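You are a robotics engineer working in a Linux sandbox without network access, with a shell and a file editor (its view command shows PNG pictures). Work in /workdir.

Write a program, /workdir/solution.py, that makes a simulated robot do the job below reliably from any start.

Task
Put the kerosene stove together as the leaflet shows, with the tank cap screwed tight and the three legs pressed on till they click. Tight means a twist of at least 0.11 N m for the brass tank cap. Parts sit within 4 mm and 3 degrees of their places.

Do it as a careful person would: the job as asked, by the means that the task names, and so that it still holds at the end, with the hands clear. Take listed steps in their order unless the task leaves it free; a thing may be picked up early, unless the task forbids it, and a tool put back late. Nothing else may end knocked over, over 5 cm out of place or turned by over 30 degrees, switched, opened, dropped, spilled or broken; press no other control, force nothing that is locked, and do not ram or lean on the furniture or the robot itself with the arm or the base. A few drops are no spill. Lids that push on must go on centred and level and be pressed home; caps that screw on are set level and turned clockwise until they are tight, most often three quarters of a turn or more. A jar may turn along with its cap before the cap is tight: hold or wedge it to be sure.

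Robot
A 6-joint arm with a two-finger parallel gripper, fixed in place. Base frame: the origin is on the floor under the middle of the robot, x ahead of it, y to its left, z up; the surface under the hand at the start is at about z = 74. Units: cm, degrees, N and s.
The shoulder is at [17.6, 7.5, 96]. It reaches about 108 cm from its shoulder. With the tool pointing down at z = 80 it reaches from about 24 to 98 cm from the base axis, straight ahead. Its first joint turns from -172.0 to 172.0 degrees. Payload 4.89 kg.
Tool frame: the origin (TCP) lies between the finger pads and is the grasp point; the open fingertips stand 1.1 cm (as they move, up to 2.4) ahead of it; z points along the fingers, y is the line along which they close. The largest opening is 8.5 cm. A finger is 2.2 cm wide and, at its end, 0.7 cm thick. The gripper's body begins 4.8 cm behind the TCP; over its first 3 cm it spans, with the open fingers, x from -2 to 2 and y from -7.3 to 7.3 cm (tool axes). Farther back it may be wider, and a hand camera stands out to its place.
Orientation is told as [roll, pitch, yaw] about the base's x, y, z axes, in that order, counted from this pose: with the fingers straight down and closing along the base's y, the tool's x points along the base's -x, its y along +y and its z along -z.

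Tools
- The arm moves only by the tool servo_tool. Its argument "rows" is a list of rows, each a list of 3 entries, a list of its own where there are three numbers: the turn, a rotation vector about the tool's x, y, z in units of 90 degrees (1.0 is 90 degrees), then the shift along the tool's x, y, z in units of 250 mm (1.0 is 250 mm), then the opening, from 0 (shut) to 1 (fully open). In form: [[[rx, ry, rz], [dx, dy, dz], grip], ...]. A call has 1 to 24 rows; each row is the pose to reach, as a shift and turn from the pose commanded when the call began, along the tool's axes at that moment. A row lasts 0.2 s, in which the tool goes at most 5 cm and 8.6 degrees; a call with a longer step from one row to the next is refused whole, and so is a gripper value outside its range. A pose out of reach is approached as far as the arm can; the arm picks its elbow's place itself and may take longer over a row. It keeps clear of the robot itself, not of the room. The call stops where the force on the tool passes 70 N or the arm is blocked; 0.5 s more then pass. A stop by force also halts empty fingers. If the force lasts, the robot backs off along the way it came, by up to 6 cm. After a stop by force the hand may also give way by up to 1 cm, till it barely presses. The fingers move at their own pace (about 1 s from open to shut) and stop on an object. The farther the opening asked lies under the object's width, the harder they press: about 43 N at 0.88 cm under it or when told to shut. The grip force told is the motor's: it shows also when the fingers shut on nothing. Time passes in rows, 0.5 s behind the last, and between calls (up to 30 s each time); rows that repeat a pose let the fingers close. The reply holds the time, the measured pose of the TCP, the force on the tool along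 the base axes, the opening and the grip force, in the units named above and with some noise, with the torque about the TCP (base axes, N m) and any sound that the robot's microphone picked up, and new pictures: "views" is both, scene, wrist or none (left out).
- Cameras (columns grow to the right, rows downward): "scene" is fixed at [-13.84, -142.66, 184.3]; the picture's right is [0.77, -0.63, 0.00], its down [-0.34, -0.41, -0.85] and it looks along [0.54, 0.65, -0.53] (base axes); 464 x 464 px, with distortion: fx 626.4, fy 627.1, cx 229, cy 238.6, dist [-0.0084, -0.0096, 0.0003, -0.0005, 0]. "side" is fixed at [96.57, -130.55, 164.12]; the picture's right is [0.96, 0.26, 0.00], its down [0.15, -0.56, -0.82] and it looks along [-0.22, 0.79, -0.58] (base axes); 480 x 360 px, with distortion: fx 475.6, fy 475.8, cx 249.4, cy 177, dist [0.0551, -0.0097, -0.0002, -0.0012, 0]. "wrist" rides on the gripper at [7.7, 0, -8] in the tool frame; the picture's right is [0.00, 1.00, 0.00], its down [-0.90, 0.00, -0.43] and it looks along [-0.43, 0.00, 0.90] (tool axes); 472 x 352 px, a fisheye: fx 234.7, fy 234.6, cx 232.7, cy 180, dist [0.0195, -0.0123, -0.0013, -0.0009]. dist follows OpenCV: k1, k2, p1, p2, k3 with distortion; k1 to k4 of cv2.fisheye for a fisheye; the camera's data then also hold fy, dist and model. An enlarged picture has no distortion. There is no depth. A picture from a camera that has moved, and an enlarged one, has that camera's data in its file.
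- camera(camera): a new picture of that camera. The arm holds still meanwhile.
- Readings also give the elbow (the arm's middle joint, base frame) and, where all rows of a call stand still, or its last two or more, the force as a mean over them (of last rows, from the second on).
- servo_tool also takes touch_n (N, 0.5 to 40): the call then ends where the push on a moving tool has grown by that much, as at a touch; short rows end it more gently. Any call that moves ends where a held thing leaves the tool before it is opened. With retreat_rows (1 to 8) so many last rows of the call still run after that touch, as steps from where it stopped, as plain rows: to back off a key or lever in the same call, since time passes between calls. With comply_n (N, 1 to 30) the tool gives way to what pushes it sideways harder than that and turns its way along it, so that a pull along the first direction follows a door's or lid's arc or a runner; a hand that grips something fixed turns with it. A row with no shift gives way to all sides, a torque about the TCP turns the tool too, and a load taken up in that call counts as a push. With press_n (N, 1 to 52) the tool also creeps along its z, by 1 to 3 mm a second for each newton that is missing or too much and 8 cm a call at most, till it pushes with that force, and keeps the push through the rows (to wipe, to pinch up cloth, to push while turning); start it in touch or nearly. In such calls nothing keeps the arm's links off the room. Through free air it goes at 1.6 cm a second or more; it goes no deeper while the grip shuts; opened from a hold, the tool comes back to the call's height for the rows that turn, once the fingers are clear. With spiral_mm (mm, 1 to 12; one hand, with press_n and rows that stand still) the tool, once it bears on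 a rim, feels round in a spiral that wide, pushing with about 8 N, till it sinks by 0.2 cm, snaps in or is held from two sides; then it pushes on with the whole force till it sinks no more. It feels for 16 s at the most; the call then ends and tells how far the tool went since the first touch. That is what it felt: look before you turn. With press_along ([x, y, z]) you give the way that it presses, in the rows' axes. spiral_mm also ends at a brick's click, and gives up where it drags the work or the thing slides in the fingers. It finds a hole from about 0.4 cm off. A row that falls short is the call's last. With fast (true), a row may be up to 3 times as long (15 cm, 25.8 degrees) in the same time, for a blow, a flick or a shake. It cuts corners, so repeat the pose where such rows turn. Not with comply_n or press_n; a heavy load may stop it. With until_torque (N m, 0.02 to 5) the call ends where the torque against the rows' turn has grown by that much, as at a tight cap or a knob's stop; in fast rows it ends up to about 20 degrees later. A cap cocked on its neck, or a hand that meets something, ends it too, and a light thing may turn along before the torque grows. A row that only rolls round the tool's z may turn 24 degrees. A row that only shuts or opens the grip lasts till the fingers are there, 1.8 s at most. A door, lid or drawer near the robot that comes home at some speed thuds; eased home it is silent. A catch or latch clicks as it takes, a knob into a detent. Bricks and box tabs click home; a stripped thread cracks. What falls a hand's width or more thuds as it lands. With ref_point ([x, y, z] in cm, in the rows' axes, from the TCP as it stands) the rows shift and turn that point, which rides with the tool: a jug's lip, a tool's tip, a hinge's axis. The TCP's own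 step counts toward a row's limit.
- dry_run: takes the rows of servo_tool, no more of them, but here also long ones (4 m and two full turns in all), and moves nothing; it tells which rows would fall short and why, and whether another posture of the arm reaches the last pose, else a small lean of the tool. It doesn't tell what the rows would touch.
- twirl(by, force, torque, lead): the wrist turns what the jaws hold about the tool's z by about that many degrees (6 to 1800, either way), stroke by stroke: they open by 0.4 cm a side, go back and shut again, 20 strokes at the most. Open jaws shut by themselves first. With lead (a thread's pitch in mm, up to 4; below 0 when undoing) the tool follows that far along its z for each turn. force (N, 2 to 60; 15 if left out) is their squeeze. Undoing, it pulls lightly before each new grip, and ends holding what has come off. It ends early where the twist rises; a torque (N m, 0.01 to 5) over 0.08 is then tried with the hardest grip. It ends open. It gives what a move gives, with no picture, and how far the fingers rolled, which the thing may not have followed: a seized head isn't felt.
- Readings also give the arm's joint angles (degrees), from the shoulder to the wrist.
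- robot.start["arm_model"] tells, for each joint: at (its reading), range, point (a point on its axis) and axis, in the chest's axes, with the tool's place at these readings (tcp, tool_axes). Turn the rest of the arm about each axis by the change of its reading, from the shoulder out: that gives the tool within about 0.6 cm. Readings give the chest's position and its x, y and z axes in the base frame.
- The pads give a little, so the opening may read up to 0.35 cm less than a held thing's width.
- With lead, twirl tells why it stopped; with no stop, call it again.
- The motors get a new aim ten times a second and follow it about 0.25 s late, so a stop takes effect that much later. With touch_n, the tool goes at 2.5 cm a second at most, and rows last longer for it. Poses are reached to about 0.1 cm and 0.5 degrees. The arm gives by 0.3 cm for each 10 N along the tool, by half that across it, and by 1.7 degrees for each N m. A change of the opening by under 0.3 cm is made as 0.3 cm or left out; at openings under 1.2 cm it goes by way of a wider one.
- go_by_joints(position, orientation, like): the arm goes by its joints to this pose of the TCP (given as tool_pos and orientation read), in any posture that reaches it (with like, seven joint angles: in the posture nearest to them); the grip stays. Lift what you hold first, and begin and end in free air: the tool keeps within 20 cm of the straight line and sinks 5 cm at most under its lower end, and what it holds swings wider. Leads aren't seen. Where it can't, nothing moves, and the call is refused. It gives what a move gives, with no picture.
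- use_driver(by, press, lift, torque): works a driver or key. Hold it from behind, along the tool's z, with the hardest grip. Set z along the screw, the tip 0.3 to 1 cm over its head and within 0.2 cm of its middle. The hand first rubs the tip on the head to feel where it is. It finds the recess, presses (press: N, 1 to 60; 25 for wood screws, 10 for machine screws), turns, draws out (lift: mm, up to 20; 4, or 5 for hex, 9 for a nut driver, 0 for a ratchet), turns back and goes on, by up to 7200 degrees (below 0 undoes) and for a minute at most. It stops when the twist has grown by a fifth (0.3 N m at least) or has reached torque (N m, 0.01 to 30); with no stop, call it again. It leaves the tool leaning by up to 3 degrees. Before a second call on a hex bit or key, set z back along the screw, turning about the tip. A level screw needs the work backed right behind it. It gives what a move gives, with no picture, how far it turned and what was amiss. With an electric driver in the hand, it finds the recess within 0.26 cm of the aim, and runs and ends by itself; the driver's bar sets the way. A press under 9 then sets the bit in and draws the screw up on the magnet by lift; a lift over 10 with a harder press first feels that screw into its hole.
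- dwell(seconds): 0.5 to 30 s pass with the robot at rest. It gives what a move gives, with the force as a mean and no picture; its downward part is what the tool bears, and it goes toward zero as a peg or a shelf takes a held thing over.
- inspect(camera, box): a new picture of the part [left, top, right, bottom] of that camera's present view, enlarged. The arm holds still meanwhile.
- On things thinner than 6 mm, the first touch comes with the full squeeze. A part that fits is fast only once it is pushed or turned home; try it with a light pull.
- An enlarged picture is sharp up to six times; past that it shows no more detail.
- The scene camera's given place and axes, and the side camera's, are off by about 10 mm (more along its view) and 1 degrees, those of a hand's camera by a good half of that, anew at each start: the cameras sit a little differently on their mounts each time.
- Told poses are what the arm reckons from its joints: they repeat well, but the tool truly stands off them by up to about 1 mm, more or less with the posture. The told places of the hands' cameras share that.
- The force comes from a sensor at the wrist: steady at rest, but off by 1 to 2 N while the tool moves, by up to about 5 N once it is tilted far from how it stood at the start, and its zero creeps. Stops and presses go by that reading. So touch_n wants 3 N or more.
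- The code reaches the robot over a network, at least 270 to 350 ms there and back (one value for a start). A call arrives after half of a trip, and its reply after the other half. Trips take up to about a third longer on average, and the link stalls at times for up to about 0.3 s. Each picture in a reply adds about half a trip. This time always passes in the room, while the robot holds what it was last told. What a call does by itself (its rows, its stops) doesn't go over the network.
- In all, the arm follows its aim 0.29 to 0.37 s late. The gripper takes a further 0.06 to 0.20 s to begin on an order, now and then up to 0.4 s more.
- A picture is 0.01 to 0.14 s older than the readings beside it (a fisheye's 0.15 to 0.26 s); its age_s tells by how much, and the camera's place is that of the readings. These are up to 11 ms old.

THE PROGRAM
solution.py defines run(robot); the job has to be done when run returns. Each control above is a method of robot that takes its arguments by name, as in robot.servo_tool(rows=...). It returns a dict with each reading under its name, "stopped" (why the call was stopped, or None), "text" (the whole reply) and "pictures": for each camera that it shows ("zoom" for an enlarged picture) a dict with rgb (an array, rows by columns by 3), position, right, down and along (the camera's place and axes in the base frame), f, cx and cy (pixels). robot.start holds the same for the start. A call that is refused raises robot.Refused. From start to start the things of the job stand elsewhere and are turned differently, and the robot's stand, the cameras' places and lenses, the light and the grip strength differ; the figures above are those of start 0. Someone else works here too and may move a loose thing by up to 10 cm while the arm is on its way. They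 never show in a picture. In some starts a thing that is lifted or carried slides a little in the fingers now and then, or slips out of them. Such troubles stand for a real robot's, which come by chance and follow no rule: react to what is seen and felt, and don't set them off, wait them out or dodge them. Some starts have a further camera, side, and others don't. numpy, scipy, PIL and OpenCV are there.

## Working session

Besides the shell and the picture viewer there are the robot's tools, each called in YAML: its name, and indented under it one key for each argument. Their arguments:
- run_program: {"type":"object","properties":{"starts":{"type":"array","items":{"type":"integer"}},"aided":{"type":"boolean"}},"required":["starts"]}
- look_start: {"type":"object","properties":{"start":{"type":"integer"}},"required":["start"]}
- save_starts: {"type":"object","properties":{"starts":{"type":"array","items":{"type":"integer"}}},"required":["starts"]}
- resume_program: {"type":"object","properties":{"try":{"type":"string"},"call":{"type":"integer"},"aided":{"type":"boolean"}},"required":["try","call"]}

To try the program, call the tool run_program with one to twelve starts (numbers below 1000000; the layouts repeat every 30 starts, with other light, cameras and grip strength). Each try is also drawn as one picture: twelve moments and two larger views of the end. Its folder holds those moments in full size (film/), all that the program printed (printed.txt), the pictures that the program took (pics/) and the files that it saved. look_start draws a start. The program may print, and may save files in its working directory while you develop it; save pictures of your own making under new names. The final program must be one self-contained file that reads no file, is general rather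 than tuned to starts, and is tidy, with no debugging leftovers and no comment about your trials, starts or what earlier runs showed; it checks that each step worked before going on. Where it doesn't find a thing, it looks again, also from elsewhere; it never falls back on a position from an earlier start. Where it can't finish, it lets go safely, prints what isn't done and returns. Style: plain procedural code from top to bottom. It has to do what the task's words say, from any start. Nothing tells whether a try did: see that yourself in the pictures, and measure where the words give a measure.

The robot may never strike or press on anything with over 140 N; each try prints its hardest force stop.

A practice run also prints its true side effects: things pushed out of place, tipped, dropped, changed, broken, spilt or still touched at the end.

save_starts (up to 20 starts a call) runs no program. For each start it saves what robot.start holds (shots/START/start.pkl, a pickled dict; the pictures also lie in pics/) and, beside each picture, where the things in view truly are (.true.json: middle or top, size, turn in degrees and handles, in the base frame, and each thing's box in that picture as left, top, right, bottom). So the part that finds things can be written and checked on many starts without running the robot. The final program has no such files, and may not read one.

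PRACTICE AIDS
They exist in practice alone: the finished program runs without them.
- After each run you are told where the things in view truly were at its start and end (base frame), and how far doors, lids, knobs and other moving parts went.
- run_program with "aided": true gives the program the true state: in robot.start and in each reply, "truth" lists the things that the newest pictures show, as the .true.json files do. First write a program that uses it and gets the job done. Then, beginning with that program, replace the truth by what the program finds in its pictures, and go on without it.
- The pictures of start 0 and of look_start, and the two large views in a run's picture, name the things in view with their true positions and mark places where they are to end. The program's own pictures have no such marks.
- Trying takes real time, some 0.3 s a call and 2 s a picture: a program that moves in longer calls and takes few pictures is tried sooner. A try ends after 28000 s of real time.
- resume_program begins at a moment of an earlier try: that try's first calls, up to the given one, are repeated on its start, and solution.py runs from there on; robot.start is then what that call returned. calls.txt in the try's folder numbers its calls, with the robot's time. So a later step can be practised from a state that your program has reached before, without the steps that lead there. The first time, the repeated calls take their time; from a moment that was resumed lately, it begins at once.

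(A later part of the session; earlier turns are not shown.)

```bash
            points = np.array([(x, side * y, z) for y, z in profile for x in (-depth, depth)])
            cover(mask, view, view.hand_pos + points @ view.hand_axes.T)
    return cv2.erode(mask, np.ones((5, 5), np.uint8), borderValue=0)


def hidden(points, eye, thing, margin):
    """Which points lie behind the thing's tubes, grown by margin. A thing's own points take a margin below zero."""
    start, end = (points - thing.pos) @ thing.axes, (eye - thing.pos) @ thing.axes
    ray = (end - start)[:, None]
    inner, outer, low, high = thing.model.tubes[:, :4].T
    flat = start[:, None, :2] - thing.model.tubes[:, 4:]
    levels = (np.array([low - margin, high + margin])[:, None] - start[:, 2:]) / (ray[..., 2] + 1e-9)
    first, last = np.clip(np.sort(levels, 0), 0, 1)
    nearest = np.clip(-(flat * ray[..., :2]).sum(2) / ((ray[..., :2] ** 2).sum(2) + 1e-9), first, last)
    radii = np.linalg.norm(flat + np.array([nearest, first, last])[..., None] * ray[..., :2], axis=3)
    crossed = (last > first) & (radii[0] < outer + margin) & (radii.max(0) > inner - margin)
    sunk_in = (first == 0) & (radii[1] < outer + margin) & (radii[1] > inner - margin)
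    return (crossed & ~(sunk_in & (margin < 0))).any(1)


def in_sight(points, view, mask, name):
    """Which points are covered neither by the gripper nor by things other than the named one."""
    seen = sample(mask, project(view, points)) > 0
    for other in others(name):
        seen &= ~hidden(points, eye_of(view), other, 0.1)
    return seen


def tint(view, colour):
    """One where the picture has this colour. A speck is a small dark spot on a bright ground."""
    if colour not in view.tints:
        pixels = view.image[::4, ::4].reshape(-1, 3)
        pale = pixels[(pixels.min(1) > 0.65 * pixels.max(1)) & (pixels.max(1) > 70)]
        rgb = view.image / (np.median(pale, 0) if len(pale) > 50 else 170) + 0.02
        brightness = rgb.mean(2)
        if colour == 'speck':
            ground = cv2.morphologyEx(brightness, cv2.MORPH_CLOSE, np.ones((11, 11)))
            brightness = np.where(ground > 0.55, brightness / ground, 1)
        traits = np.dstack([brightness, rgb[..., 0] / rgb[..., 1], rgb[..., 2] / rgb[..., 1]])
        low, high, _ = COLOURS[colour]
        view.tints[colour] = ((traits >= low) & (traits <= high)).all(2).astype(np.float32)
    return view.tints[colour]


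# ---------------------------------------------------------------- fitting models to pictures

def outline(thing, view, mask):
    """The visible edge points of a thing, and their tangents."""
    eye = (eye_of(view) - thing.pos) @ thing.axes
    points, tangents, face, other_face = thing.model.edges
    on_contour = (face * (eye - points)).sum(1) * (other_face * (eye - points)).sum(1) < 0
    points, tangents = [points[on_contour]], [tangents[on_contour]]
    for _, outer, low, high, x, y in thing.model.tubes:
        dx, dy = eye[:2] - (x, y)
        if np.hypot(dx, dy) > 1.05 * outer and high - low > 0.9:
            heights = np.arange(low + 0.2, high - 0.1, 0.3)[:, None]
            for side in (1, -1):
                angle = np.arctan2(dy, dx) + side * np.arccos(outer / np.hypot(dx, dy))
                points.append([x + outer * np.cos(angle), y + outer * np.sin(angle), 0] + heights * UP)
                tangents.append(np.ones_like(heights) * UP)
    points, tangents = thing.pos + np.vstack(points) @ thing.axes.T, np.vstack(tangents) @ thing.axes.T
    seen = in_sight(points, view, mask, thing.name) & ~hidden(points, eye_of(view), thing, -0.03)
    return points[seen], tangents[seen]


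def evidence(things, view):
    """Looks across the things' outlines for edges in the picture.

    For each outline point: its place, the pixels it moves across the outline per cm of shift, and for each of OFFSETS
    the strength and the exact offset of the edge that lies there.
    """
    mask = clear_mask(view)
    points, tangents = (np.vstack(part) for part in zip(*(outline(thing, view, mask) for thing in things)))
    if not len(points):
        return points, points, np.zeros((0, len(OFFSETS))), np.zeros((0, len(OFFSETS)))
    pixels = project(view, points)
    along = project(view, points + 0.01 * tangents) - pixels
    along /= np.linalg.norm(along, axis=1, keepdims=True) + 1e-12
    across = along[:, ::-1] * [1, -1]
    pull = np.stack([100 * ((project(view, points + 0.01 * unit) - pixels) * across).sum(1) for unit in np.eye(3)], 1)
    line = pixels[:, None] + OFFSETS[:, None] * across[:, None]
    a, b, c, d = (sample(view.image, line + 0.72 * (i * across + j * along)[:, None]) for i in (1, -1) for j in (1, -1))
    step, drift = np.linalg.norm(a + b - c - d, axis=2) / 2, np.linalg.norm(a - b + c - d, axis=2) / 2
    contrast = step / ((a + b + c + d).mean(2) / 4 + 40)
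    before, after = np.roll(step, 1, 1), np.roll(step, -1, 1)
    peak = (step > before) & (step >= after) & (sample(mask, line) > 0) & (np.abs(OFFSETS) < OFFSETS[-1])
    strength = peak * contrast ** 2 / (contrast ** 2 + 0.12 ** 2) * (step ** 2 / (step ** 2 + drift ** 2 + 1e-6)) ** 3
    where = OFFSETS + peak * 0.25 * (before - after) / np.minimum(before + after - 2 * step, -1e-6)
    return points, pull, strength, where


def blurred(table, width):
    bell = np.exp(-0.5 * (OFFSETS[np.abs(OFFSETS) < 3 * width] / width) ** 2)
    return ndimage.correlate1d(table, bell, axis=1, mode='constant')


def support(things, views):
    """The share of the things' visible outline that lies on edges in the pictures."""
    strength = np.vstack([evidence(things, view)[2] for view in views])
    return float(np.minimum(strength @ np.exp(-0.5 * OFFSETS ** 2), 1).sum() / (len(strength) + 5))


def fit(things, views, spread, pivot=None, frame=np.eye(3), mount_spread=(0,) * 6):
    """Moves the things as one body till their outlines lie on the pictures' edges, and returns their support.

    spread tells how far off they may be: three shifts and three turns about pivot, in the axes of frame.
    mount_spread tells the same for the camera on its mount. Many guesses are refined at once and the best is kept.
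    """
    spread = np.r_[spread, mount_spread].astype(float)
    poses, mount = [(thing.pos, thing.axes) for thing in things], state.mount
    pivot = things[0].pos if pivot is None else pivot
    best = np.zeros(12)
    for count, scatter, widths in ((100, 1, (3, 3, 2, 2, 1.4, 1.4, 1, 1)), (20, 0.2, (2, 1.4, 1.4, 1, 1, 0.8, 0.8)),
                                   (1, 0, (0.8,) * 4)):
        rows = []
        for view in views:
            points, pull, strength, where = evidence(things, view)
            slopes = np.c_[pull @ frame, np.radians(np.cross(points - pivot, pull)) @ frame,
                           -pull @ view.axes, -np.radians(np.cross(points - eye_of(view), pull)) @ view.axes]
            rows.append((slopes * spread, strength, where))
        slopes, strength, where = (np.vstack(part) for part in zip(*rows))
        if len(slopes) < 12:
            return 0.0
        guesses = best + scatter * np.random.default_rng(0).normal(size=(count, 12)) * (spread > 0)
        guesses[0] = best
        each = np.arange(len(slopes))
        products = (slopes[:, :, None] * slopes[:, None]).reshape(-1, 144)
        for width in widths:
            moved = (guesses - best) @ slopes.T
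            cells = np.clip(np.round(2 * (moved - OFFSETS[0])).astype(int), 0, len(OFFSETS) - 1)
            near = blurred(strength, width)[each, cells] * (np.abs(moved) < OFFSETS[-1])
            wanted = blurred(strength * where, width)[each, cells] / (near + 1e-9) + slopes @ best
            weights = near / (near + 0.3) / width ** 2
            merits = np.minimum(near, 1).sum(1) - (guesses ** 2).sum(1)
            normal = (weights @ products).reshape(-1, 12, 12) + np.eye(12)
            guesses = np.linalg.solve(normal, ((weights * wanted) @ slopes)[..., None])[..., 0]
        best = guesses[np.argmax(merits)]
        change = best * spread
        for thing, (thing.pos, thing.axes) in zip(things, poses):
            shift_things([thing], frame @ change[:3], rot(frame @ change[3:6]), pivot)
        state.mount = mount + change[6:]
    return support(things, views)


def scan_yaw(things, views, period):
    """Turns the things about the first one's upright to the angle that suits the pictures best."""
    count = int(max(9, period / 2.5))
    merits = []
    for _ in range(count):
        merits.append(support(things, views))
        shift_things(things, 0, spin(period / count), things[0].pos)
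    shift_things(things, 0, spin(period / count * np.argmax(merits) - period), things[0].pos)


def colour_share(points, views, colour, name):
    """How much of the colour the visible points show, as a share of what is usual."""
    hits = np.concatenate([
        sample(tint(view, colour), project(view, points))[in_sight(points, view, clear_mask(view), name)]
        for view in views])
    return (hits.sum() + 0.5) / (len(hits) * COLOURS[colour][2] + 1)


def has_its_colour(thing, views):
    if not thing.model.skin:
        return True
    points = thing.pos + np.vstack([circle(*ring)[0] for ring in thing.model.skin]) @ thing.axes.T
    return colour_share(points, views, thing.model.colour, thing.name) > 0.55


# ---------------------------------------------------------------- searching pictures

def likely_places(name, form, views, middle, reach):
    """Up to four places, within reach of middle and at its height, where the pictures show this colour and rims."""
    cell = 0.35
    halo = [(3.1, 0.8)] if form.colour == 'speck' else [(max(form.skin + form.rims)[0] + 2, form.skin[0][1])]
    half = int((halo[0][0] + 1) / cell) + 2
    xs, ys = (cell * np.arange(-int(r / cell) - half, int(r / cell) + half + 1) for r in reach)
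    grid = np.dstack(np.broadcast_arrays(xs[:, None], ys, 0)) + middle
    dx, dy = cell * np.mgrid[-half:half + 1, -half:half + 1]
    twice = 2 * np.arctan2(dy, dx)
    sums, totals = np.zeros((2, 3, *grid.shape[:2]))
    for view in views:
        mask = clear_mask(view)
        for other in others(name):
            if other.model.tubes.size and other.pos[2] + other.model.height > middle[2]:
                cover(mask, view, corners_of(other))
        nearness = 1 / (1 + (np.linalg.norm(grid - eye_of(view), axis=2).astype(np.float32) / 48) ** 6)
        planes = {z: project(view, grid + z * UP) for z in {z for _, z in form.skin + form.rims}}
        for index, rings in enumerate((form.skin, halo, form.rims)):
            for radius, z in rings:
                weights = sample(mask, planes[z]) * nearness
                ring = np.exp(-0.5 * ((np.hypot(dx, dy) - radius) / 0.25) ** 2)
                ring /= ring.sum()
                totals[index] += cv2.filter2D(weights, -1, ring)
                if rings is form.rims:
                    gx, gy = np.gradient(np.log(sample(view.image, planes[z]) + 40), axis=(0, 1))
                    weights /= (gx * gx + gy * gy).sum(2) + 0.01
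                    sums[index] += cv2.filter2D(weights * (gx * gx - gy * gy).sum(2), -1, ring * np.cos(twice))
                    sums[index] += cv2.filter2D(weights * (2 * gx * gy).sum(2), -1, ring * np.sin(twice))
                else:
                    sums[index] += cv2.filter2D(weights * sample(tint(view, form.colour), planes[z]), -1, ring)
    inside, outside, edged = (sums / (totals + [[[0.3]], [[0.05]], [[0.3]]]))[:, half:-half, half:-half]
    merit = np.maximum(inside - 0.7 * outside, 0) * (np.maximum(edged, 0) if form.rims else 1)
    peaks = np.argwhere((merit == ndimage.maximum_filter(merit, 11)) & (merit > 0.01))
    return [grid[tuple(peak + half)] for peak in sorted(peaks, key=lambda peak: -merit[tuple(peak)])[:4]]


def best_views(point, views, count):
    probes = point + np.array([(0, 0, 0), (5, 0, 0), (-5, 0, 0), (0, 5, 0), (0, -5, 0), (0, 0, 6)])
    merits = [sample(clear_mask(view), project(view, probes)).mean() ** 2 / length(point - eye_of(view))
              for view in views]
    return [views[index] for index in np.argsort(merits)[::-1][:count]]


def on_free_table(thing, views):
    """Whether bare table top lies round the thing."""
    if any(other.name == 'tank' and length((other.pos - thing.pos)[:2]) < 12 for other in others(thing.name)):
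        return False
    surround = circle(thing.model.radius + 3, TABLE, *thing.pos[:2])[0]
    return colour_share(surround, views, 'table', thing.name) > 0.35


def search(name, views, middle=TABLE_MIDDLE, reach=TABLE_REACH, height_spread=0.0):
    """The best match for a thing that stands on the table, or None."""
    found = []
    for place in likely_places(name, MODELS[name], views, np.r_[middle[:2], TABLE], reach):
        thing, near = new_thing(name, place), best_views(place, views, 2)
        if not (has_its_colour(thing, near) and on_free_table(thing, near)):
            continue
        if thing.model.period:
            if thing.model.tubes.size:
                fit([thing], near, [0.3, 0.3, height_spread, 0, 0, 0])
            scan_yaw([thing], near[:1], thing.model.period)
        thing.support = fit([thing], near, [0.4, 0.4, height_spread, 0, 0, 3])
        if thing.support > 0.33 and has_its_colour(thing, near):
            found.append(thing)
        if thing.support > 0.55:
            break
    return max(found, key=lambda thing: thing.support, default=None)


# ---------------------------------------------------------------- moving the arm

def tool_axes(yaw, lean=(0, 0, 0)):
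    return rot(lean) @ spin(yaw) @ FINGERS_DOWN


def yaw_and_lean(pos, axes):
    """The tool's yaw, counted through the middle of the wrist's range at pos, followed by its lean."""
    lean, middle = lean_of(-axes[:, 2]), bearing(pos) - 12
    return np.r_[middle + wrap(yaw_of(rot(-lean) @ axes @ FINGERS_DOWN) - middle), lean]


def stretch(pos, axes):
    """The distance that the upper arm and the forearm have to span for this pose."""
    wrist = pos - 24.2 * axes[:, 2] - SHOULDER
    sideways = heading(np.degrees(np.arctan2(wrist[1], wrist[0]) - np.arcsin(13.4 / max(length(wrist[:2]), 14))) + 90)
    link = np.cross(sideways, axes[:, 2])
    return length(wrist - 13.4 * sideways + 10 * link / length(link))


def note(reply):
    """Takes in the readings of a reply. A held thing follows the hand."""
    state.reply = reply
    state.pos = np.array(reply['tool_pos'], float)
    state.axes = Rotation.from_euler('xyz', reply['orientation'], degrees=True).as_matrix() @ FINGERS_DOWN
    state.clicked |= any(sound in str(reply.get('heard')) for sound in ('snap', 'click'))
    if state.held:
        offset, turn = state.in_hand
        state.held.pos, state.held.axes = state.pos + state.axes @ offset, state.axes @ turn
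    return reply


def aim_at_present_pose():
    state.aim, state.aim_axes = state.pos, state.axes


def check_hold():
    thing = state.held
    if thing and ('left the tool' in str(state.reply['stopped']) or state.reply['opening'] < 0.4 * thing.handling.width):
        state.held = None
        raise Retry(f'the {thing.name} left the fingers')


def move(pos=None, axes=None, opening=None, step=4.5, turn=7.5, wait=0, **options):
    """Moves the tool in a straight line; returns why it stopped on the way, or None."""
    start = state.aim
    pos = start if pos is None else np.array(pos, float)
    first, last = yaw_and_lean(start, state.aim_axes), yaw_and_lean(pos, state.aim_axes if axes is None else axes)
    state.opening = state.opening if opening is None else opening
    swing = abs(last[0] - first[0]) + length((last - first)[1:])
    count = int(np.ceil(max(1, length(pos - start) / step, swing / turn)))
    path = []
    for share in [*np.arange(1, count + 1) / count, *[1] * wait]:
        angles = first + share * (last - first)
        path.append((start + share * (pos - start), tool_axes(angles[0], angles[1:])))
    per_call = int(min(22, 170 // turn))
    for index in range(0, len(path), per_call):
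        poses, frame = path[index:index + per_call], state.aim_axes.T
        rows = [[list(rotvec(frame @ a) / 90), list(frame @ (p - state.aim) / 25), state.opening / FULL_OPENING]
                for p, a in poses]
        stopped = note(state.robot.servo_tool(rows=rows, **options))['stopped']
        state.aim, state.aim_axes = poses[-1]
        if stopped or 'press_n' in options:
            state.aim = state.aim + (state.pos - state.aim) @ state.axes[:, 2] * state.axes[:, 2]
        astray = length(state.pos - state.aim) > 0.3 or length(rotvec(state.axes.T @ state.aim_axes)) > 1.5
        if astray or 'spiral_mm' in options:
            aim_at_present_pose()
        check_hold()
        if stopped:
            return stopped
    if length(pos - start) > 8:
        state.aim = state.aim + 0.3 * (state.pos - state.aim)
        state.aim_axes = state.aim_axes @ rot(0.3 * rotvec(state.aim_axes.T @ state.axes))
    return None


def set_opening(opening):
    move(opening=opening, wait=1)


def safe_height():
    """A height of the TCP at which the fingers, and what they hold, pass over everything."""
    name = state.held.name if state.held else None
    top = max([TABLE + 16] + [corners_of(thing)[:, 2].max() for thing in others(name)])
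    hang = state.pos[2] - corners_of(state.held)[:, 2].min() if state.held else 0
    return top + 2.5 + max(hang, 2.5)


def travel(pos, axes, opening=None):
    """Goes to a pose, but no lower than the safe height, over the top of everything."""
    height, step = safe_height(), 2.5 if state.held else 4.5
    stopped = None
    if state.aim[2] < height - 0.3:
        back = -state.aim_axes[:, 2]
        way = back if back[2] > 0.5 and stretch(np.r_[state.aim[:2], height], state.aim_axes) > LONGEST_STRETCH else UP
        stopped = move(state.aim + way * (height - state.aim[2]) / way[2], step=step)
    if stopped or move(np.r_[pos[:2], max(pos[2], height)], axes, opening, step=step):
        move(state.aim + 4 * UP, step=1.5)
        raise Retry('the arm was stopped on its way')


def look():
    return make_view(note(state.robot.camera(camera='wrist'))['pictures']['wrist'])


def look_closer(view, point, radius):
    middle, size = project(view, point), view.image.shape[1::-1]
    half = radius * view.focal[0] / length(point - eye_of(view))
    box = [int(edge) for edge in np.r_[np.maximum(middle - half, 0), np.minimum(middle + half, size)]]
    return make_view(note(state.robot.inspect(camera='wrist', box=box))['pictures']['zoom'])


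def look_at(point, turn=0, distance=32, pitch=0):
    """A picture of a point from above, with the hand turned by so much from its natural yaw."""
    yaw = bearing(point) + turn
    for outward in range(0, 65, 5):
        axes = tool_axes(yaw, pitch * heading(yaw + 90) - outward * heading(bearing(point) + 90))
        sight = axes @ [-0.26, 0, 0.966]
        pos = point - axes @ [7.7, 0, -8] - distance * sight
        pos = pos + sight * max(safe_height() - pos[2], 0) / min(sight[2], -0.5)
        if stretch(pos, axes) < LONGEST_STRETCH - 1:
            break
    travel(pos, axes, None if state.held else FULL_OPENING)
    return look()


# ---------------------------------------------------------------- finding the things

def survey(turn=0):
    views = []
    for x, y in ((48, -36), (72, -38), (76, 0), (72, 36), (48, 34), (48, 0)):
        travel(np.array([x, y, TABLE + 38]), tool_axes(bearing((x, y)) / 2 + turn), FULL_OPENING)
        views.append(look())
    return views


def find_tank_and_calibrate(far_views):
    """Finds the tank, and from pictures of it how the camera really sits on the wrist. Tells whether that worked."""
    state.mount = np.zeros(6)
    matches = [(tank, view) for view in far_views if (tank := search('tank', [view], height_spread=1.0))]
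    if not matches:
        return False
    tank, first = max(matches, key=lambda match: match[0].support)
    state.mount[:3] = (TABLE - tank.pos[2]) * UP @ first.axes
    tank.pos[2] = TABLE
    views, spread, mount_spread = [first], [0.6, 0.6, 0, 0, 0, 2], [0.5, 0.5, 0.6, 0.6, 0.6, 0.6]
    for turn, distance, pitch in ((0, 34, 0), (70, 25, 10), (0, 22, -8), (-70, 25, 10), (-130, 30, 20)):
        views.append(look_at(tank.pos + 9 * UP, turn, distance, pitch))
        fit([tank], views, spread, mount_spread=mount_spread)
    scan_yaw([tank], views[2:4], 360)
    views = views[1:] + best_views(tank.pos, far_views, 4)
    fit([tank], views, spread, mount_spread=mount_spread)
    if fit([tank], views, spread, mount_spread=mount_spread) < 0.4:
        return False
    state.things['tank'] = tank
    return True


def remember(thing):
    """Takes a thing into the scene. The legs that are still on their pegs go with the board."""
    state.things[thing.name] = thing
    if thing.name == 'board':
        for name in state.pegged:
            state.things[name] = new_thing(name, thing.pos + thing.axes @ state.pegged[name])


def find_everything():
    names = ['top ring', 'jacket', 'board', 'pan support', 'narrow sleeve', 'wide sleeve', 'cap', 'spreader']
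    for turn in (0, 70, -70):
        views = survey(turn)
        if 'tank' in state.things or find_tank_and_calibrate(views):
            for name in names:
                if name not in state.things and (thing := search(name, views)):
                    remember(thing)
        missing = [name for name in ['tank', *names] if name not in state.things]
        if not missing:
            state.homes = [state.things[name].pos for name in names]
            return
    raise Unfinished('not found: ' + ', '.join(missing))


def confirm(thing, view, spread):
    """Measures a thing where it is thought to be. If it is not there, its pose stays and False is returned."""
    pose = thing.pos, thing.axes
    if fit([thing], [view], spread) > 0.3 and has_its_colour(thing, [view]):
        return True
    thing.pos, thing.axes = pose
    return False


def locate(name):
    """Finds a loose part afresh: where it was, then round about and from other sides, then all over the table."""
    if name in state.pegged:
        old, board = state.things['board'], locate('board')
        if (old.axes.T @ board.axes)[0, 0] < 0:
            board.axes = board.axes @ spin(180)
            remember(board)
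        return state.things[name]
    thing = state.things[name]
    for turn in (0, 70, -70):
        view = look_at(np.r_[thing.pos[:2], TABLE + 2], turn)
        if thing.pos[2] > TABLE + 3 and confirm(thing, view, [0.5, 0.5, 0.5, 4, 4, 2]):
            return thing
        found = thing.model.skin and search(name, [view], thing.pos, (14, 14))
        if found:
            remember(found)
            return found
    for turn in (0, 70):
        found = thing.model.skin and search(name, survey(turn))
        if found:
            remember(found)
            return found
    raise Unfinished(f'the {name} is not to be found')


def follow_stove(view, spread=(0.15, 0.15, 0, 0, 0, 0.6)):
    """Measures the stove again in this picture. If it is not there any more, looks for it and returns False."""
    parts = stove()
    if fit(parts, [view], spread) > 0.25:
        return True
    top = max((part for part in parts if part.model.radius > 3), key=lambda part: part.pos[2] + part.model.height)
    for turn in (0, 70, -70):
        view = look_at(top.pos, turn, 36)
        known, state.things = state.things, {}
        places = likely_places(top.name, top.model, [view], top.pos, (15, 15))
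        state.things = known
        for place in places[:1]:
            shift_things(parts, place - top.pos)
            fit(parts, [view], [0.4, 0.4, 0, 0, 0, 0])
            scan_yaw(parts, [view], 360)
            if fit(parts, [view], [0.3, 0.3, 0, 0, 0, 2]) > 0.35:
                return False
    raise Unfinished('the stove is not to be found')


# ---------------------------------------------------------------- picking up

def clearance(pos, axes, opening, name):
    """The least distance from the hand, on its last way in, to the things other than the named one."""
    gap = opening / 2
    finger = ((gap + 0.2, 1.6, 0.9), (gap + 0.4, 0, 1.1), (gap + 1.5, -3, 1.8), (gap / 2 + 3.8, -6, 2))
    balls = np.array([(0, side * y, z, radius) for y, z, radius in finger for side in (1, -1)]
                     + [(0, 0, -8, 4), (0, 0, -13, 4.5), (0, 0, -18, 4.5), (8.7, 0, -9.5, 2.6), (-5.5, 0, -12, 3)])
    centres = np.vstack([pos + (balls[:, :3] - back * UP) @ axes.T for back in (0, 3, 6)])
    radii = np.tile(balls[:, 3], 3)
    least = (centres[:, 2] - TABLE - radii)[radii > 1.5].min()
    for other in others(name):
        local, bulk = ((centres - other.pos) @ other.axes)[:, None], other.model.bulk
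        beside = np.maximum(np.linalg.norm(local[..., :2] - bulk[:, 4:], axis=2) - bulk[:, 1], 0)
        above = np.maximum(np.maximum(local[..., 2] - bulk[:, 3], bulk[:, 2] - local[..., 2]), 0)
        least = min(least, (np.hypot(beside, above).min(1) - radii).min())
    return least


def pose_cost(pos, axes, opening, name):
    """Low for poses that are well within reach, upright and clear of other things."""
    angles = yaw_and_lean(pos, axes)
    twist, lean = abs(angles[0] - bearing(pos) + 12), length(angles[1:])
    if twist > 150 or lean > 62:
        return 1e4
    overreach = max(0, stretch(pos, axes) - LONGEST_STRETCH, stretch(pos + 4 * UP, axes) - LONGEST_STRETCH)
    room = clearance(pos, axes, opening, name)
    return 0.3 * twist + 3 * lean + 100 * overreach - 40 * min(room, 3) - 300 * min(room, 0)


def grasps(thing):
    """Ways to take a thing: (TCP and tool axes in its frame, opening on the way in, extra cost)."""
    grip = thing.handling
    opening = grip.release if thing.pos[2] > TABLE + 3 else grip.approach
    ahead = fingertip(grip.width)
    angles = {'pan support': range(45, 360, 90), 'top ring': range(5, 360, 10)}.get(thing.kind, range(0, 360, 15))
    for angle in angles:
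        for side in (1, -1) if grip.wall else (1,):
            yaw = angle + 90 * side * bool(grip.wall)
            shows_two_holes = wrap(angle, 120) == 5 * side
            extra = 25 * (thing.kind == 'top ring' and not shows_two_holes)
            for lean in (0, 10, -10, 20, -20, 30, -30, 45, -45):
                axes = tool_axes(yaw, lean * heading(yaw + 90))
                pinch = grip.wall * heading(angle) + (grip.tip + 0.6 + 0.7 * abs(np.sin(np.radians(lean)))) * UP
                yield pinch - (ahead - 0.6) * axes[:, 2], axes, opening, extra + 80 * bool(lean)
    if thing.kind in ('wide sleeve', 'jacket'):
        # A far sleeve is pinched by its near wall with the hand leaning outward, and swings into line with the fingers.
        outward = bearing(thing.pos) - yaw_of(thing.axes)
        rim = thing.model.height * UP - grip.wall * heading(outward)
        for lean in range(4, 62, 2):
            for side in (1, -1):
                axes = tool_axes(outward + 90 * side, -lean * heading(outward + 90))
                depth = thing.model.height - grip.tip + 0.6 * np.sin(np.radians(lean))
                yield rim - (ahead - depth) * axes[:, 2], axes, opening + 4 * np.tan(np.radians(lean)), 0


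def choose_grasp(thing):
    options = list(grasps(thing))
    costs = [pose_cost(thing.pos + thing.axes @ pos, thing.axes @ axes, opening, thing.name) + extra
             for pos, axes, opening, extra in options]
    if min(costs) > 700:
        raise Unfinished(f'the {thing.name} cannot be reached')
    return options[np.argmin(costs)][:3]


def measure_held(views, spread):
    """Measures how the held thing sits in the fingers."""
    thing = state.held
    if thing.kind == 'leg':
        spread = np.multiply(spread, [1, 0.4, 1, 0.2, 0.4, 0])
    found = fit([thing], views, spread, state.pos + 1.5 * state.axes[:, 2], state.axes)
    state.in_hand = state.axes.T @ (thing.pos - state.pos), state.axes.T @ thing.axes
    return found


def follow_held(view):
    """Measures the held thing again, allowing for a slide in the fingers."""
    check_hold()
    thing, before = state.held, state.in_hand
    for spread in ([0.15, 0.1, 0.5, 1.5, 1.5, 1], [0.4, 0.2, 1, 5, 8, 3]):
        if measure_held([view], spread) > 0.3:
            return
        state.in_hand = before
        note(state.reply)
    raise Retry(f'the {thing.name} is not seen in the fingers')


def pick_up(name):
    thing = locate(name)
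    offset, turn, opening = choose_grasp(thing)
    axes = thing.axes @ turn
    back = -axes[:, 2]
    pos = thing.pos + thing.axes @ offset
    travel(pos + back * max(5, (safe_height() - pos[2]) / back[2]), axes, opening)
    for distance in (5, 0):
        bumped = move(pos + distance * back, axes, step=1.5 if distance else 0.5, touch_n=5)
        if (bumped and length(state.pos - pos) > 0.6) or not confirm(thing, look(), [0.25, 0.25, 0, 0, 0, 1.5]):
            move(state.aim + 5 * back, step=1.5)
            raise Retry(f'the {name} is no longer where it was seen')
        if distance:
            pos = thing.pos + thing.axes @ offset
            axes = thing.axes @ turn if thing.kind in ('top ring', 'pan support') else axes
    set_opening(0)
    if abs(state.reply['opening'] - thing.handling.width) > min(0.5, 0.6 * thing.handling.width):
        set_opening(opening)
        move(state.aim + 5 * back, step=1.5)
        raise Retry(f'the fingers did not close on the {name}')
    # The pads bring the part square to themselves, and its wall or its middle between them.
    closing, pinch = state.axes[:, 1], state.pos + 1.5 * state.axes[:, 2]
    shift_things([thing], 0, rot(lean_of(thing.axes[:, 2] - thing.axes[:, 2] @ closing * closing, thing.axes[:, 2])), pinch)
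    beside = (thing.pos - pinch) @ closing
    shift_things([thing], (np.sign(beside) * thing.handling.wall - beside) * closing)
    state.held, state.in_hand = thing, (state.axes.T @ (thing.pos - state.pos), state.axes.T @ thing.axes)
    state.pegged.pop(name, None)
    move(state.aim + 3 * UP, step=0.75)
    follow_held(look())
    return thing


# ---------------------------------------------------------------- putting down

def hand_pose_for(pos, axes):
    """The tool's pose that gives the held thing this pose."""
    offset, turn = state.in_hand
    return pos - axes @ turn.T @ offset, axes @ turn.T


def level_axes(tool_yaw, yaw=None):
    """Axes for the held thing that set it level with the tool near tool_yaw, and at yaw if its turn matters."""
    axes = tool_axes(tool_yaw) @ state.in_hand[1]
    own = yaw_of(rot(-lean_of(axes[:, 2])) @ axes)
    return spin(own if yaw is None else own + wrap(yaw - own, state.held.model.period))


def bring(pos, axes):
    """Brings the held thing exactly to a pose close by."""
    for attempt in range(3):
        turn = axes @ state.held.axes.T if attempt == 0 else np.eye(3)
        shift = pos - (state.pos + turn @ (state.held.pos - state.pos))
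        if attempt and length(shift[:2]) < 0.04:
            return
        if move(state.aim + shift, turn @ state.aim_axes, step=0.5, turn=2, touch_n=6):
            return


def lower_till_touch(height):
    """Lowers the held thing till it bears on something, its foot at most a little under this height."""
    if state.held.pos[2] > height + 2.5 and move(state.aim - (state.held.pos[2] - height - 2) * UP, step=1.5, touch_n=4):
        return
    move(state.aim - (state.held.pos[2] - height + 0.7) * UP, step=0.2, touch_n=3.5)


def let_go():
    thing, state.held = state.held, None
    move(state.aim + 0.12 * UP)
    set_opening(thing.handling.release)
    move(state.aim - 7 * state.aim_axes[:, 2], step=2.5)


def put_on_table():
    """Stands the held thing on a free spot of the table, within easy reach."""
    thing = state.held
    spots = [(a + b) / 2 for a in state.homes for b in state.homes]
    spots = [spot for spot in spots if 36 < length((spot - SHOULDER)[:2]) < 76]
    taken = np.vstack([corners_of(other)[:, :2] for other in others(thing.name)])

    def room(spot):
        return min(np.linalg.norm(taken - spot[:2], axis=1).min(), length((spot - state.things['tank'].pos)[:2]) - 13)

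    spot = max(spots, key=lambda spot: min(room(spot) - thing.model.radius, 9) - 0.03 * length(spot - thing.pos))
    axes = min((spin(yaw) for yaw in range(0, 360, 15)),
               key=lambda axes: pose_cost(*hand_pose_for(spot, axes), thing.handling.release, thing.name))
    travel(*hand_pose_for(spot, axes))
    lower_till_touch(TABLE)
    let_go()
    thing.pos, thing.axes = np.r_[thing.pos[:2], TABLE], axes


# ---------------------------------------------------------------- fitting the parts

def seat_of(thing):
    """Where a part belongs: its foot, its yaw (None if that is free) and a yaw of the tool that suits the place."""
    tank = state.things['tank']
    yaw, tool_yaw, place = yaw_of(tank.axes), 0, (0, 0)
    if thing.name == 'cap':
        place = NECK
    if thing.name in LEGS:
        place, tool_yaw = STUDS[LEGS.index(thing.name)], yaw + (50, -60, 60)[LEGS.index(thing.name)]
    pos = tank.pos + tank.axes @ np.r_[place, thing.handling.seat]
    carrier = state.things.get({'spreader': 'narrow sleeve', 'pan support': 'top ring'}.get(thing.name))
    if carrier:
        pos[:2] += 0.7 * (carrier.pos - pos)[:2]
    return pos, yaw if thing.name in ('top ring', 'pan support') else None, tool_yaw


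def goal_of(thing, height, twist=0.0):
    pos, yaw, tool_yaw = seat_of(thing)
    return pos + height * UP, level_axes(tool_yaw, yaw) @ spin(twist)


def line_up(thing):
    """Measures the held part and the stove in one picture. False if the stove had to be looked for."""
    view = look()
    follow_held(view)
    if not follow_stove(view, [0.15, 0.15, 0, 0, 0, 0 if thing.name in ORDER[-2:] else 0.6]):
        return False
    if thing.kind in ('cap', 'leg') and thing.pos[2] < seat_of(thing)[0][2] + thing.handling.lead + 1:
        views = [view, look_closer(view, thing.pos - UP, 4.5)]
        measure_held(views, [0.08, 0.08, 0.15, 0.7, 0.7, 0])
        fit(stove(), views[1:], [0.06, 0.06, 0, 0, 0, 0])
    return True


def gap_over_seat(thing):
    follow_held(look())
    return thing.pos[2] - seat_of(thing)[0][2]


def set_on_seat(thing):
    """Carries the held part to the stove and lowers it onto its seat."""
    lead, small = thing.handling.lead, thing.kind in ('cap', 'leg')
    # The finger inside the top ring's collar meets the jacket just before the ring is down on its pins.
    allowed = 0.8 if thing.name == 'top ring' else 0.4
    for _ in range(3):
        travel(*hand_pose_for(*goal_of(thing, lead)))
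        if line_up(thing):
            break
    for twist in (0, 0, 1.2, -1.2):
        pos, axes = goal_of(thing, lead)
        if abs(thing.pos[2] - pos[2]) > 1 or twist:
            bring(np.r_[pos[:2], max(thing.pos[2], pos[2])], axes)
            move(state.aim + (pos[2] - thing.pos[2]) * UP, step=1.5, touch_n=4)
            if not line_up(thing):
                break
        bring(*goal_of(thing, 2.0, twist))
        lower_till_touch(seat_of(thing)[0][2])
        gap = gap_over_seat(thing)
        if small and allowed < gap < 2:
            move(wait=3, press_n=6, spiral_mm=3)
            gap = gap_over_seat(thing)
        if gap < allowed:
            return
        move(state.aim + lead * UP, step=1)
    raise Retry(f'the {thing.name} does not go down onto its seat')


def screw_tight():
    """Turns the cap clockwise till the twist is well over what counts as tight."""
    first = yaw_and_lean(state.aim, state.aim_axes)[0]
    early = move(axes=spin(-120 - first) @ state.aim_axes, turn=15, press_n=4, until_torque=0.17)
    rolled = first - yaw_and_lean(state.pos, state.axes)[0]
    cap, state.held = state.held, None
    stopped = early
    for _ in range(4):
        if stopped:
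            break
        reply = note(state.robot.twirl(by=400, force=30, torque=0.17, lead=2))
        rolled, stopped = rolled + abs(reply['fingers rolled']), reply['stopped']
    tight = 'torque' in str(stopped) and rolled > 270
    if not tight:
        note(state.robot.twirl(by=-min(rolled + 30, 1200), force=30, lead=-2))
    aim_at_present_pose()
    set_opening(cap.handling.release)
    move(state.aim + 7 * UP, step=2.5)
    follow_stove(look(), [0.6, 0.6, 0, 0, 0, 4])
    cap.pos = seat_of(cap)[0] - 0.45 * tight * UP
    if not tight:
        raise Retry('the cap did not run down its thread')


def press_till_click():
    for force in (12, 22, 32, 42, 50):
        if not state.clicked:
            move(wait=4, press_n=force)
    if not state.clicked:
        move(state.aim + 4 * UP, step=0.5)
        raise Retry(f'the {state.held.name} did not click')


def is_in_place(thing, views):
    """Measures a part that was let go on the stove, and tells whether it sits where it belongs."""
    seat, yaw, _ = seat_of(thing)
    seat[2] -= {'cap': 0.45, 'leg': 0.1}.get(thing.kind, 0)
    level = np.r_[thing.pos[:2], seat[2]], spin(yaw_of(thing.axes))
    thing.pos, thing.axes = level
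    loose = fit([thing], views, [0.4, 0.4, 0.6, 3, 3, 1.5])
    loose_pose = thing.pos, thing.axes
    thing.pos, thing.axes = level
    seated = fit([thing], views, [0.15, 0.15, 0, 0, 0, 1])
    if seated < 0.3 or loose > seated + 0.12:
        thing.pos, thing.axes = loose_pose
    if max(seated, loose) < 0.3:
        return False
    turned = 0 if yaw is None else abs(wrap(yaw_of(thing.axes) - yaw, thing.model.period))
    tank = state.things['tank']
    aside = length((thing.pos - (seat if thing.kind in ('cap', 'leg') else tank.pos))[:2])
    if aside > 0.38 or abs(thing.pos[2] - seat[2]) > 0.38 or tilt_of(thing) > 3 or turned > 2.8:
        return False
    if thing.kind in ('cap', 'leg'):
        thing.pos, thing.axes = seat, tank.axes
    return True


def views_of_stove():
    """Two pictures of the stove from above; its pose is measured afresh in them."""
    top = max(part.pos[2] + part.model.height for part in stove())
    views = []
    for turn in (0, 60):
        point = np.r_[state.things['tank'].pos[:2], top - 2]
        view = look_at(point, turn, 26, 15)
        views = views + [view] if follow_stove(view) else [look()]
    rigid = [part for part in stove() if part.kind in ('tank', 'cap', 'leg')]
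    if not state.things['top ring'].fitted:
        fit(rigid, views, [0.1, 0.1, 0, 0, 0, 0.5])
    return views


def fit_part(name):
    """One try at a part: picks it up, seats it, fastens it and checks it."""
    thing = state.held or pick_up(name)
    if thing.kind != 'leg' and length(lean_of(-state.in_hand[1][:, 2])) > 8:
        put_on_table()
        thing = pick_up(name)
    state.clicked = False
    set_on_seat(thing)
    if name == 'cap':
        screw_tight()
    else:
        if name in LEGS:
            press_till_click()
        let_go()
    view = look()
    if not (follow_stove(view) and is_in_place(thing, [view])) and not is_in_place(thing, views_of_stove()):
        raise Retry(f'the {name} does not sit in its place')
    thing.fitted = True


def check_stove():
    """The names of the fitted parts that are no longer seen in their places."""
    views = views_of_stove()
    closed = state.things['top ring'].fitted
    shown = ['spreader', 'jacket'] + (['top ring', 'pan support'] if closed else ['wide sleeve', *LEGS])
    return [name for name in shown if not is_in_place(state.things[name], views)]


def assemble():
    find_everything()
    for name in ORDER:
        if name == 'top ring' and (astray := check_stove()):
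            print('Not seen in place:', ', '.join(astray))
        for _ in range(7):
            try:
                fit_part(name)
                break
            except Retry as trouble:
                print(f'Again: {trouble}.')
                if not state.held:
                    move(state.aim + 3 * UP, step=1.5)
        else:
            raise Unfinished(f'the {name} could not be fitted')
        state.done.append(name)
        print(f'Fitted the {name}.')
    if astray := check_stove():
        raise Unfinished('not in place at the end: ' + ', '.join(astray))


def withdraw():
    """Puts down whatever is still held and takes the hand clear."""
    if state.held:
        put_on_table()
    travel(state.aim, state.aim_axes, FULL_OPENING)


def run(robot):
    vars(state).update(robot=robot, things={}, pegged=dict(zip(LEGS, PEGS)), homes=[], done=[], held=None,
                       in_hand=None, clicked=False, mount=np.zeros(6), opening=FULL_OPENING)
    note(robot.start)
    aim_at_present_pose()
    try:
        assemble()
        print('The stove is put together.')
    except (Unfinished, Retry, robot.Refused) as trouble:
        print(f'Stopped: {trouble}. Not done:', ', '.join(name for name in ORDER if name not in state.done) or 'see above')
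    try:
        withdraw()
    except (Retry, robot.Refused) as trouble:
        print(f'The hand could not be taken clear: {trouble}.')
E
cat > wrap.py <<'E'


# ======== DEV WRAPPER
import pickle, time, traceback, sys
np.set_printoptions(suppress=True, legacy='1.25', precision=2)
LOG = []; TXT = []
NAME={'stove tank':'tank','brass tank cap':'cap','narrow flame sleeve':'narrow sleeve','flame spreader':'spreader','wide flame sleeve':'wide sleeve','heat jacket':'jacket','peg board':'board','stove leg':'leg','stove top ring':'top ring','pan support':'pan support'}
def say(*a): TXT.append(f"{state.reply['time']:6.1f} " + ' '.join(map(str, a)))
_print = print
def print(*a): say('##', *a); _print(f"{state.reply['time']:.0f}", *a) if not str(a[0]).startswith('Fitted') else None
_make_view = make_view
def make_view(p):
    v = _make_view(p); v.n = len(LOG)
    if state.reply.get('truth'): state.truth = state.reply['truth']
    LOG.append(dict(cam=p, pos=state.pos, axes=state.axes, opening=state.reply['opening'], truth=state.reply.get('truth'), time=state.reply['time'], mount=state.mount.copy(), held=state.held and state.held.name,
        tag=' '.join(f.name for f in traceback.extract_stack()[-4:-2]), things={n: (t.pos.copy(), t.axes.copy(), t.fitted) for n, t in state.things.items()}))
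    return v
def terr(t):
    c = [u for u in getattr(state, 'truth', []) if NAME.get(u['name']) == t.kind]
    if not c: return ''
    u = min(c, key=lambda u: length(t.pos[:2] - u['centre'][:2])); h = {'tank': 10.2, 'cap': 1.5, 'spreader': 2.2, 'leg': 14.4, 'board': 2.8, 'pan support': 3.2}.get(t.kind, t.model.height)
    return f"err {t.pos + t.axes[:, 2] * h / 2 - u['centre']} true tilt {u['tilt']}"
_fit = fit
def fit(things, views, spread, *a, **k):
    p = things[0].pos; s = _fit(things, views, spread, *a, **k); t = things[0]
    say(f"  fit {sys._getframe(1).f_code.co_name} {t.name}+{len(things)-1} v{[v.n for v in views]} s={s:.2f} pos={t.pos} d={t.pos-p} tilt={tilt_of(t):.1f} yaw={yaw_of(t.axes):.1f}", terr(t), state.mount if 'mount_spread' in k else '')
    return s
_move = move
def move(*a, **k):
    try: return _move(*a, **k)
    finally:
        r = state.reply
        if r['stopped'] or r.get('heard') or 'press_n' in k or k.get('wait'): say(f"  move {sys._getframe(1).f_code.co_name} p={r['tool_pos']} o={r['orientation']} F={r['contact_force']} w={r['opening']} {r.get('heard') or ''} {str(r['stopped'])[:60]}")
def traced(name):
    f = globals()[name]
    def g(*a, **k):
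        r = f(*a, **k); say(name, [x if isinstance(x, str) else getattr(x, 'name', '') for x in a], '->', getattr(r, 'name', r) if name != 'choose_grasp' else (r[0], yaw_and_lean(a[0].pos, a[0].axes @ r[1]), r[2])); return r
    globals()[name] = g
for _n in ('search', 'gap_over_seat', 'is_in_place', 'choose_grasp', 'has_its_colour', 'put_on_table', 'screw_tight'): traced(_n)
_run = run
def run(robot):
    t0 = time.process_time()
    try: _run(robot)
    finally:
        _print('cpu', round(time.process_time() - t0), 'pics', len(LOG))
        pickle.dump(LOG, open('log.pkl', 'wb')); open('trace.txt', 'w').write('\n'.join(TXT))
E
cat core.py wrap.py > ../solution.py; python3 -c "
import sys; sys.path.insert(0,'..'); import solution"; python3 --version; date
```

```text
Python 3.13.15
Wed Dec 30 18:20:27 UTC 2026
```

run_program:
  starts: [0,3,8,19]
  aided: true

```text
start 0: the program crashed; ended at 2 s after 2 calls; force stops 0; side effects: none; picture: runs/019_start0/film.png
truly, at the start (base frame, cm): stove tank middle [75.0, -5.0, 79.1], turned -90.0 degrees; narrow flame sleeve middle [60.5, -24.9, 77.3], turned -99.0 degrees; wide flame sleeve middle [73.7, -56.8, 78.1], turned 2.0 degrees; heat jacket middle [95.1, -54.8, 78.9], turned 40.0 degrees; flame spreader middle [52.2, -8.7, 75.1], turned -94.0 degrees; stove top ring middle [83.4, 25.6, 74.8], turned -71.0 degrees; pan support middle [83.3, -29.6, 75.6], turned -50.0 degrees; brass tank cap middle [52.5, -0.1, 74.7], turned 138.0 degrees; stove leg middle [63.4, 24.2, 82.6], turned -113.0 degrees; stove leg middle [61.1, 18.8, 82.6], turned -113.0 degrees; stove leg middle [58.8, 13.5, 82.6], turned -113.0 degrees
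truly, at the end (base frame, cm): stove tank middle [75.0, -5.0, 79.1], turned -90.0 degrees; narrow flame sleeve middle [60.5, -24.9, 77.3], turned -99.0 degrees; wide flame sleeve middle [73.7, -56.8, 78.1], turned 2.0 degrees; heat jacket middle [95.1, -54.8, 78.9], turned 40.0 degrees; flame spreader middle [52.2, -8.7, 75.1], turned -94.0 degrees; stove top ring middle [83.4, 25.6, 74.8], turned -71.0 degrees; pan support middle [83.3, -29.6, 75.6], turned -50.0 degrees; brass tank cap middle [52.5, -0.1, 74.7], turned 138.0 degrees; stove leg middle [63.4, 24.2, 82.6], turned -113.0 degrees; stove leg middle [61.1, 18.8, 82.6], turned -113.0 degrees; stove leg middle [58.8, 13.5, 82.6], turned -113.0 degrees
cpu 0 pics 0
Traceback (most recent call last):
  File "solution.py", line 1184, in run
    try: _run(robot)
         ~~~~^^^^^^^
  File "solution.py", line 1134, in run
    assemble()
    ~~~~~~~~^^
  File "solution.py", line 1101, in assemble
    find_everything()
    ~~~~~~~~~~~~~~~^^
  File "solution.py", line 689, in find_everything
    views = survey(turn)
  File "solution.py", line 652, in survey
    views.append(look())
                 ~~~~^^
  File "solution.py", line 622, in look
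    return make_view(note(state.robot.camera(camera='wrist'))['pictures']['wrist'])
                     ~~~~^^^^^^^^^^^^^^^^^^^^^^^^^^^^^^^^^^^^
  File "solution.py", line 543, in note
    state.pos = np.array(reply['tool_pos'], float)
                         ~~~~~^^^^^^^^^^^^
KeyError: 'tool_pos'

start 3: the program crashed; ended at 4 s after 2 calls; force stops 0; side effects: none; picture: runs/019_start3/film.png
truly, at the start (base frame, cm): stove tank middle [75.0, 0.0, 79.1], turned -90.0 degrees; narrow flame sleeve middle [66.5, -28.4, 77.3], turned -87.0 degrees; wide flame sleeve middle [55.4, -45.2, 78.1], turned 29.0 degrees; heat jacket middle [83.6, -47.3, 78.9], turned 173.0 degrees; flame spreader middle [47.0, -13.7, 75.1], turned 148.0 degrees; stove top ring middle [84.3, 32.1, 74.8], turned -83.0 degrees; pan support middle [83.2, -25.5, 75.6], turned 100.0 degrees; brass tank cap middle [61.2, 41.6, 74.7], turned -48.0 degrees; stove leg middle [52.0, 28.2, 82.6], turned -73.0 degrees; stove leg middle [53.7, 22.6, 82.6], turned -73.0 degrees; stove leg middle [55.4, 17.1, 82.6], turned -73.0 degrees; peg board middle [53.7, 22.6, 75.4], turned -73.0 degrees
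truly, at the end (base frame, cm): stove tank middle [75.0, 0.0, 79.1], turned -90.0 degrees; narrow flame sleeve middle [66.5, -28.4, 77.3], turned -87.0 degrees; wide flame sleeve middle [55.4, -45.2, 78.1], turned 29.0 degrees; heat jacket middle [83.6, -47.3, 78.9], turned 173.0 degrees; flame spreader middle [47.0, -13.7, 75.1], turned 148.0 degrees; stove top ring middle [84.3, 32.1, 74.8], turned -83.0 degrees; pan support middle [83.2, -25.5, 75.6], turned 100.0 degrees; brass tank cap middle [61.2, 41.6, 74.7], turned -48.0 degrees; stove leg middle [52.0, 28.2, 82.6], turned -73.0 degrees; stove leg middle [53.7, 22.6, 82.6], turned -73.0 degrees; stove leg middle [55.4, 17.1, 82.6], turned -73.0 degrees
cpu 0 pics 0
Traceback (most recent call last):
  File "solution.py", line 1184, in run
    try: _run(robot)
         ~~~~^^^^^^^
  File "solution.py", line 1134, in run
    assemble()
    ~~~~~~~~^^
  File "solution.py", line 1101, in assemble
    find_everything()
    ~~~~~~~~~~~~~~~^^
  File "solution.py", line 689, in find_everything
    views = survey(turn)
  File "solution.py", line 652, in survey
    views.append(look())
                 ~~~~^^
  File "solution.py", line 622, in look
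    return make_view(note(state.robot.camera(camera='wrist'))['pictures']['wrist'])
                     ~~~~^^^^^^^^^^^^^^^^^^^^^^^^^^^^^^^^^^^^
  File "solution.py", line 543, in note
    state.pos = np.array(reply['tool_pos'], float)
                         ~~~~~^^^^^^^^^^^^
KeyError: 'tool_pos'

start 8: the program crashed; ended at 3 s after 2 calls; force stops 0; side effects: none; picture: runs/019_start8/film.png
truly, at the start (base frame, cm): stove tank middle [70.0, -5.0, 79.1], turned -90.0 degrees; narrow flame sleeve middle [59.2, -26.5, 77.3], turned -87.0 degrees; wide flame sleeve middle [66.4, -50.6, 78.1], turned 68.0 degrees; heat jacket middle [88.4, -52.9, 78.9], turned 144.0 degrees; flame spreader middle [41.4, -21.3, 75.1], turned 81.0 degrees; stove top ring middle [76.1, 25.2, 74.8], turned -87.0 degrees; pan support middle [79.0, -28.5, 75.6], turned -45.0 degrees; brass tank cap middle [37.7, 14.2, 74.7], turned 97.0 degrees; stove leg middle [59.5, 28.3, 82.6], turned -90.0 degrees; stove leg middle [59.5, 22.5, 82.6], turned -90.0 degrees; stove leg middle [59.5, 16.7, 82.6], turned -90.0 degrees
truly, at the end (base frame, cm): stove tank middle [70.0, -5.0, 79.1], turned -90.0 degrees; narrow flame sleeve middle [59.2, -26.5, 77.3], turned -87.0 degrees; wide flame sleeve middle [66.4, -50.6, 78.1], turned 68.0 degrees; heat jacket middle [88.4, -52.9, 78.9], turned 144.0 degrees; flame spreader middle [41.4, -21.3, 75.1], turned 81.0 degrees; stove top ring middle [76.1, 25.2, 74.8], turned -87.0 degrees; pan support middle [79.0, -28.5, 75.6], turned -45.0 degrees; brass tank cap middle [37.7, 14.2, 74.7], turned 97.0 degrees; stove leg middle [59.5, 28.3, 82.6], turned -90.0 degrees; stove leg middle [59.5, 22.5, 82.6], turned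 -90.0 degrees; stove leg middle [59.5, 16.7, 82.6], turned -90.0 degrees
cpu 0 pics 0
Traceback (most recent call last):
  File "solution.py", line 1184, in run
    try: _run(robot)
         ~~~~^^^^^^^
  File "solution.py", line 1134, in run
    assemble()
    ~~~~~~~~^^
  File "solution.py", line 1101, in assemble
    find_everything()
    ~~~~~~~~~~~~~~~^^
  File "solution.py", line 689, in find_everything
    views = survey(turn)
  File "solution.py", line 652, in survey
    views.append(look())
                 ~~~~^^
  File "solution.py", line 622, in look
    return make_view(note(state.robot.camera(camera='wrist'))['pictures']['wrist'])
                     ~~~~^^^^^^^^^^^^^^^^^^^^^^^^^^^^^^^^^^^^
  File "solution.py", line 543, in note
    state.pos = np.array(reply['tool_pos'], float)
                         ~~~~~^^^^^^^^^^^^
KeyError: 'tool_pos'

start 19: the program crashed; ended at 4 s after 2 calls; force stops 0; side effects: none; picture: runs/019_start19/film.png
truly, at the start (base frame, cm): stove tank middle [65.9, -5.7, 79.1], turned -87.0 degrees; narrow flame sleeve middle [52.5, -34.2, 77.3], turned 75.0 degrees; wide flame sleeve middle [46.2, -59.5, 78.1], turned 116.0 degrees; heat jacket middle [71.7, -60.4, 78.9], turned 92.0 degrees; flame spreader middle [43.7, -13.7, 75.1], turned -37.0 degrees; stove top ring middle [82.7, 29.3, 74.8], turned 6.0 degrees; pan support middle [72.4, -34.8, 75.6], turned -33.0 degrees; brass tank cap middle [52.9, 37.8, 74.7], turned -71.0 degrees; stove leg middle [46.6, 14.3, 82.6], turned -112.0 degrees; stove leg middle [44.4, 8.9, 82.6], turned -112.0 degrees; stove leg middle [42.3, 3.5, 82.6], turned -112.0 degrees; peg board middle [44.4, 8.9, 75.4], turned -112.0 degrees
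truly, at the end (base frame, cm): stove tank middle [65.9, -5.7, 79.1], turned -87.0 degrees; narrow flame sleeve middle [52.5, -34.2, 77.3], turned 75.0 degrees; wide flame sleeve middle [46.2, -59.5, 78.1], turned 116.0 degrees; heat jacket middle [71.7, -60.4, 78.9], turned 92.0 degrees; flame spreader middle [43.7, -13.7, 75.1], turned -37.0 degrees; stove top ring middle [82.7, 29.3, 74.8], turned 6.0 degrees; pan support middle [72.4, -34.8, 75.6], turned -33.0 degrees; brass tank cap middle [52.9, 37.8, 74.7], turned -71.0 degrees; stove leg middle [46.6, 14.3, 82.6], turned -112.0 degrees; stove leg middle [44.4, 8.9, 82.6], turned -112.0 degrees; stove leg middle [42.3, 3.5, 82.6], turned -112.0 degrees
cpu 0 pics 0
Traceback (most recent call last):
  File "solution.py", line 1184, in run
    try: _run(robot)
         ~~~~^^^^^^^
  File "solution.py", line 1134, in run
    assemble()
    ~~~~~~~~^^
  File "solution.py", line 1101, in assemble
    find_everything()
    ~~~~~~~~~~~~~~~^^
  File "solution.py", line 689, in find_everything
    views = survey(turn)
  File "solution.py", line 652, in survey
    views.append(look())
                 ~~~~^^
  File "solution.py", line 622, in look
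    return make_view(note(state.robot.camera(camera='wrist'))['pictures']['wrist'])
                     ~~~~^^^^^^^^^^^^^^^^^^^^^^^^^^^^^^^^^^^^
  File "solution.py", line 543, in note
    state.pos = np.array(reply['tool_pos'], float)
                         ~~~~~^^^^^^^^^^^^
KeyError: 'tool_pos'
```

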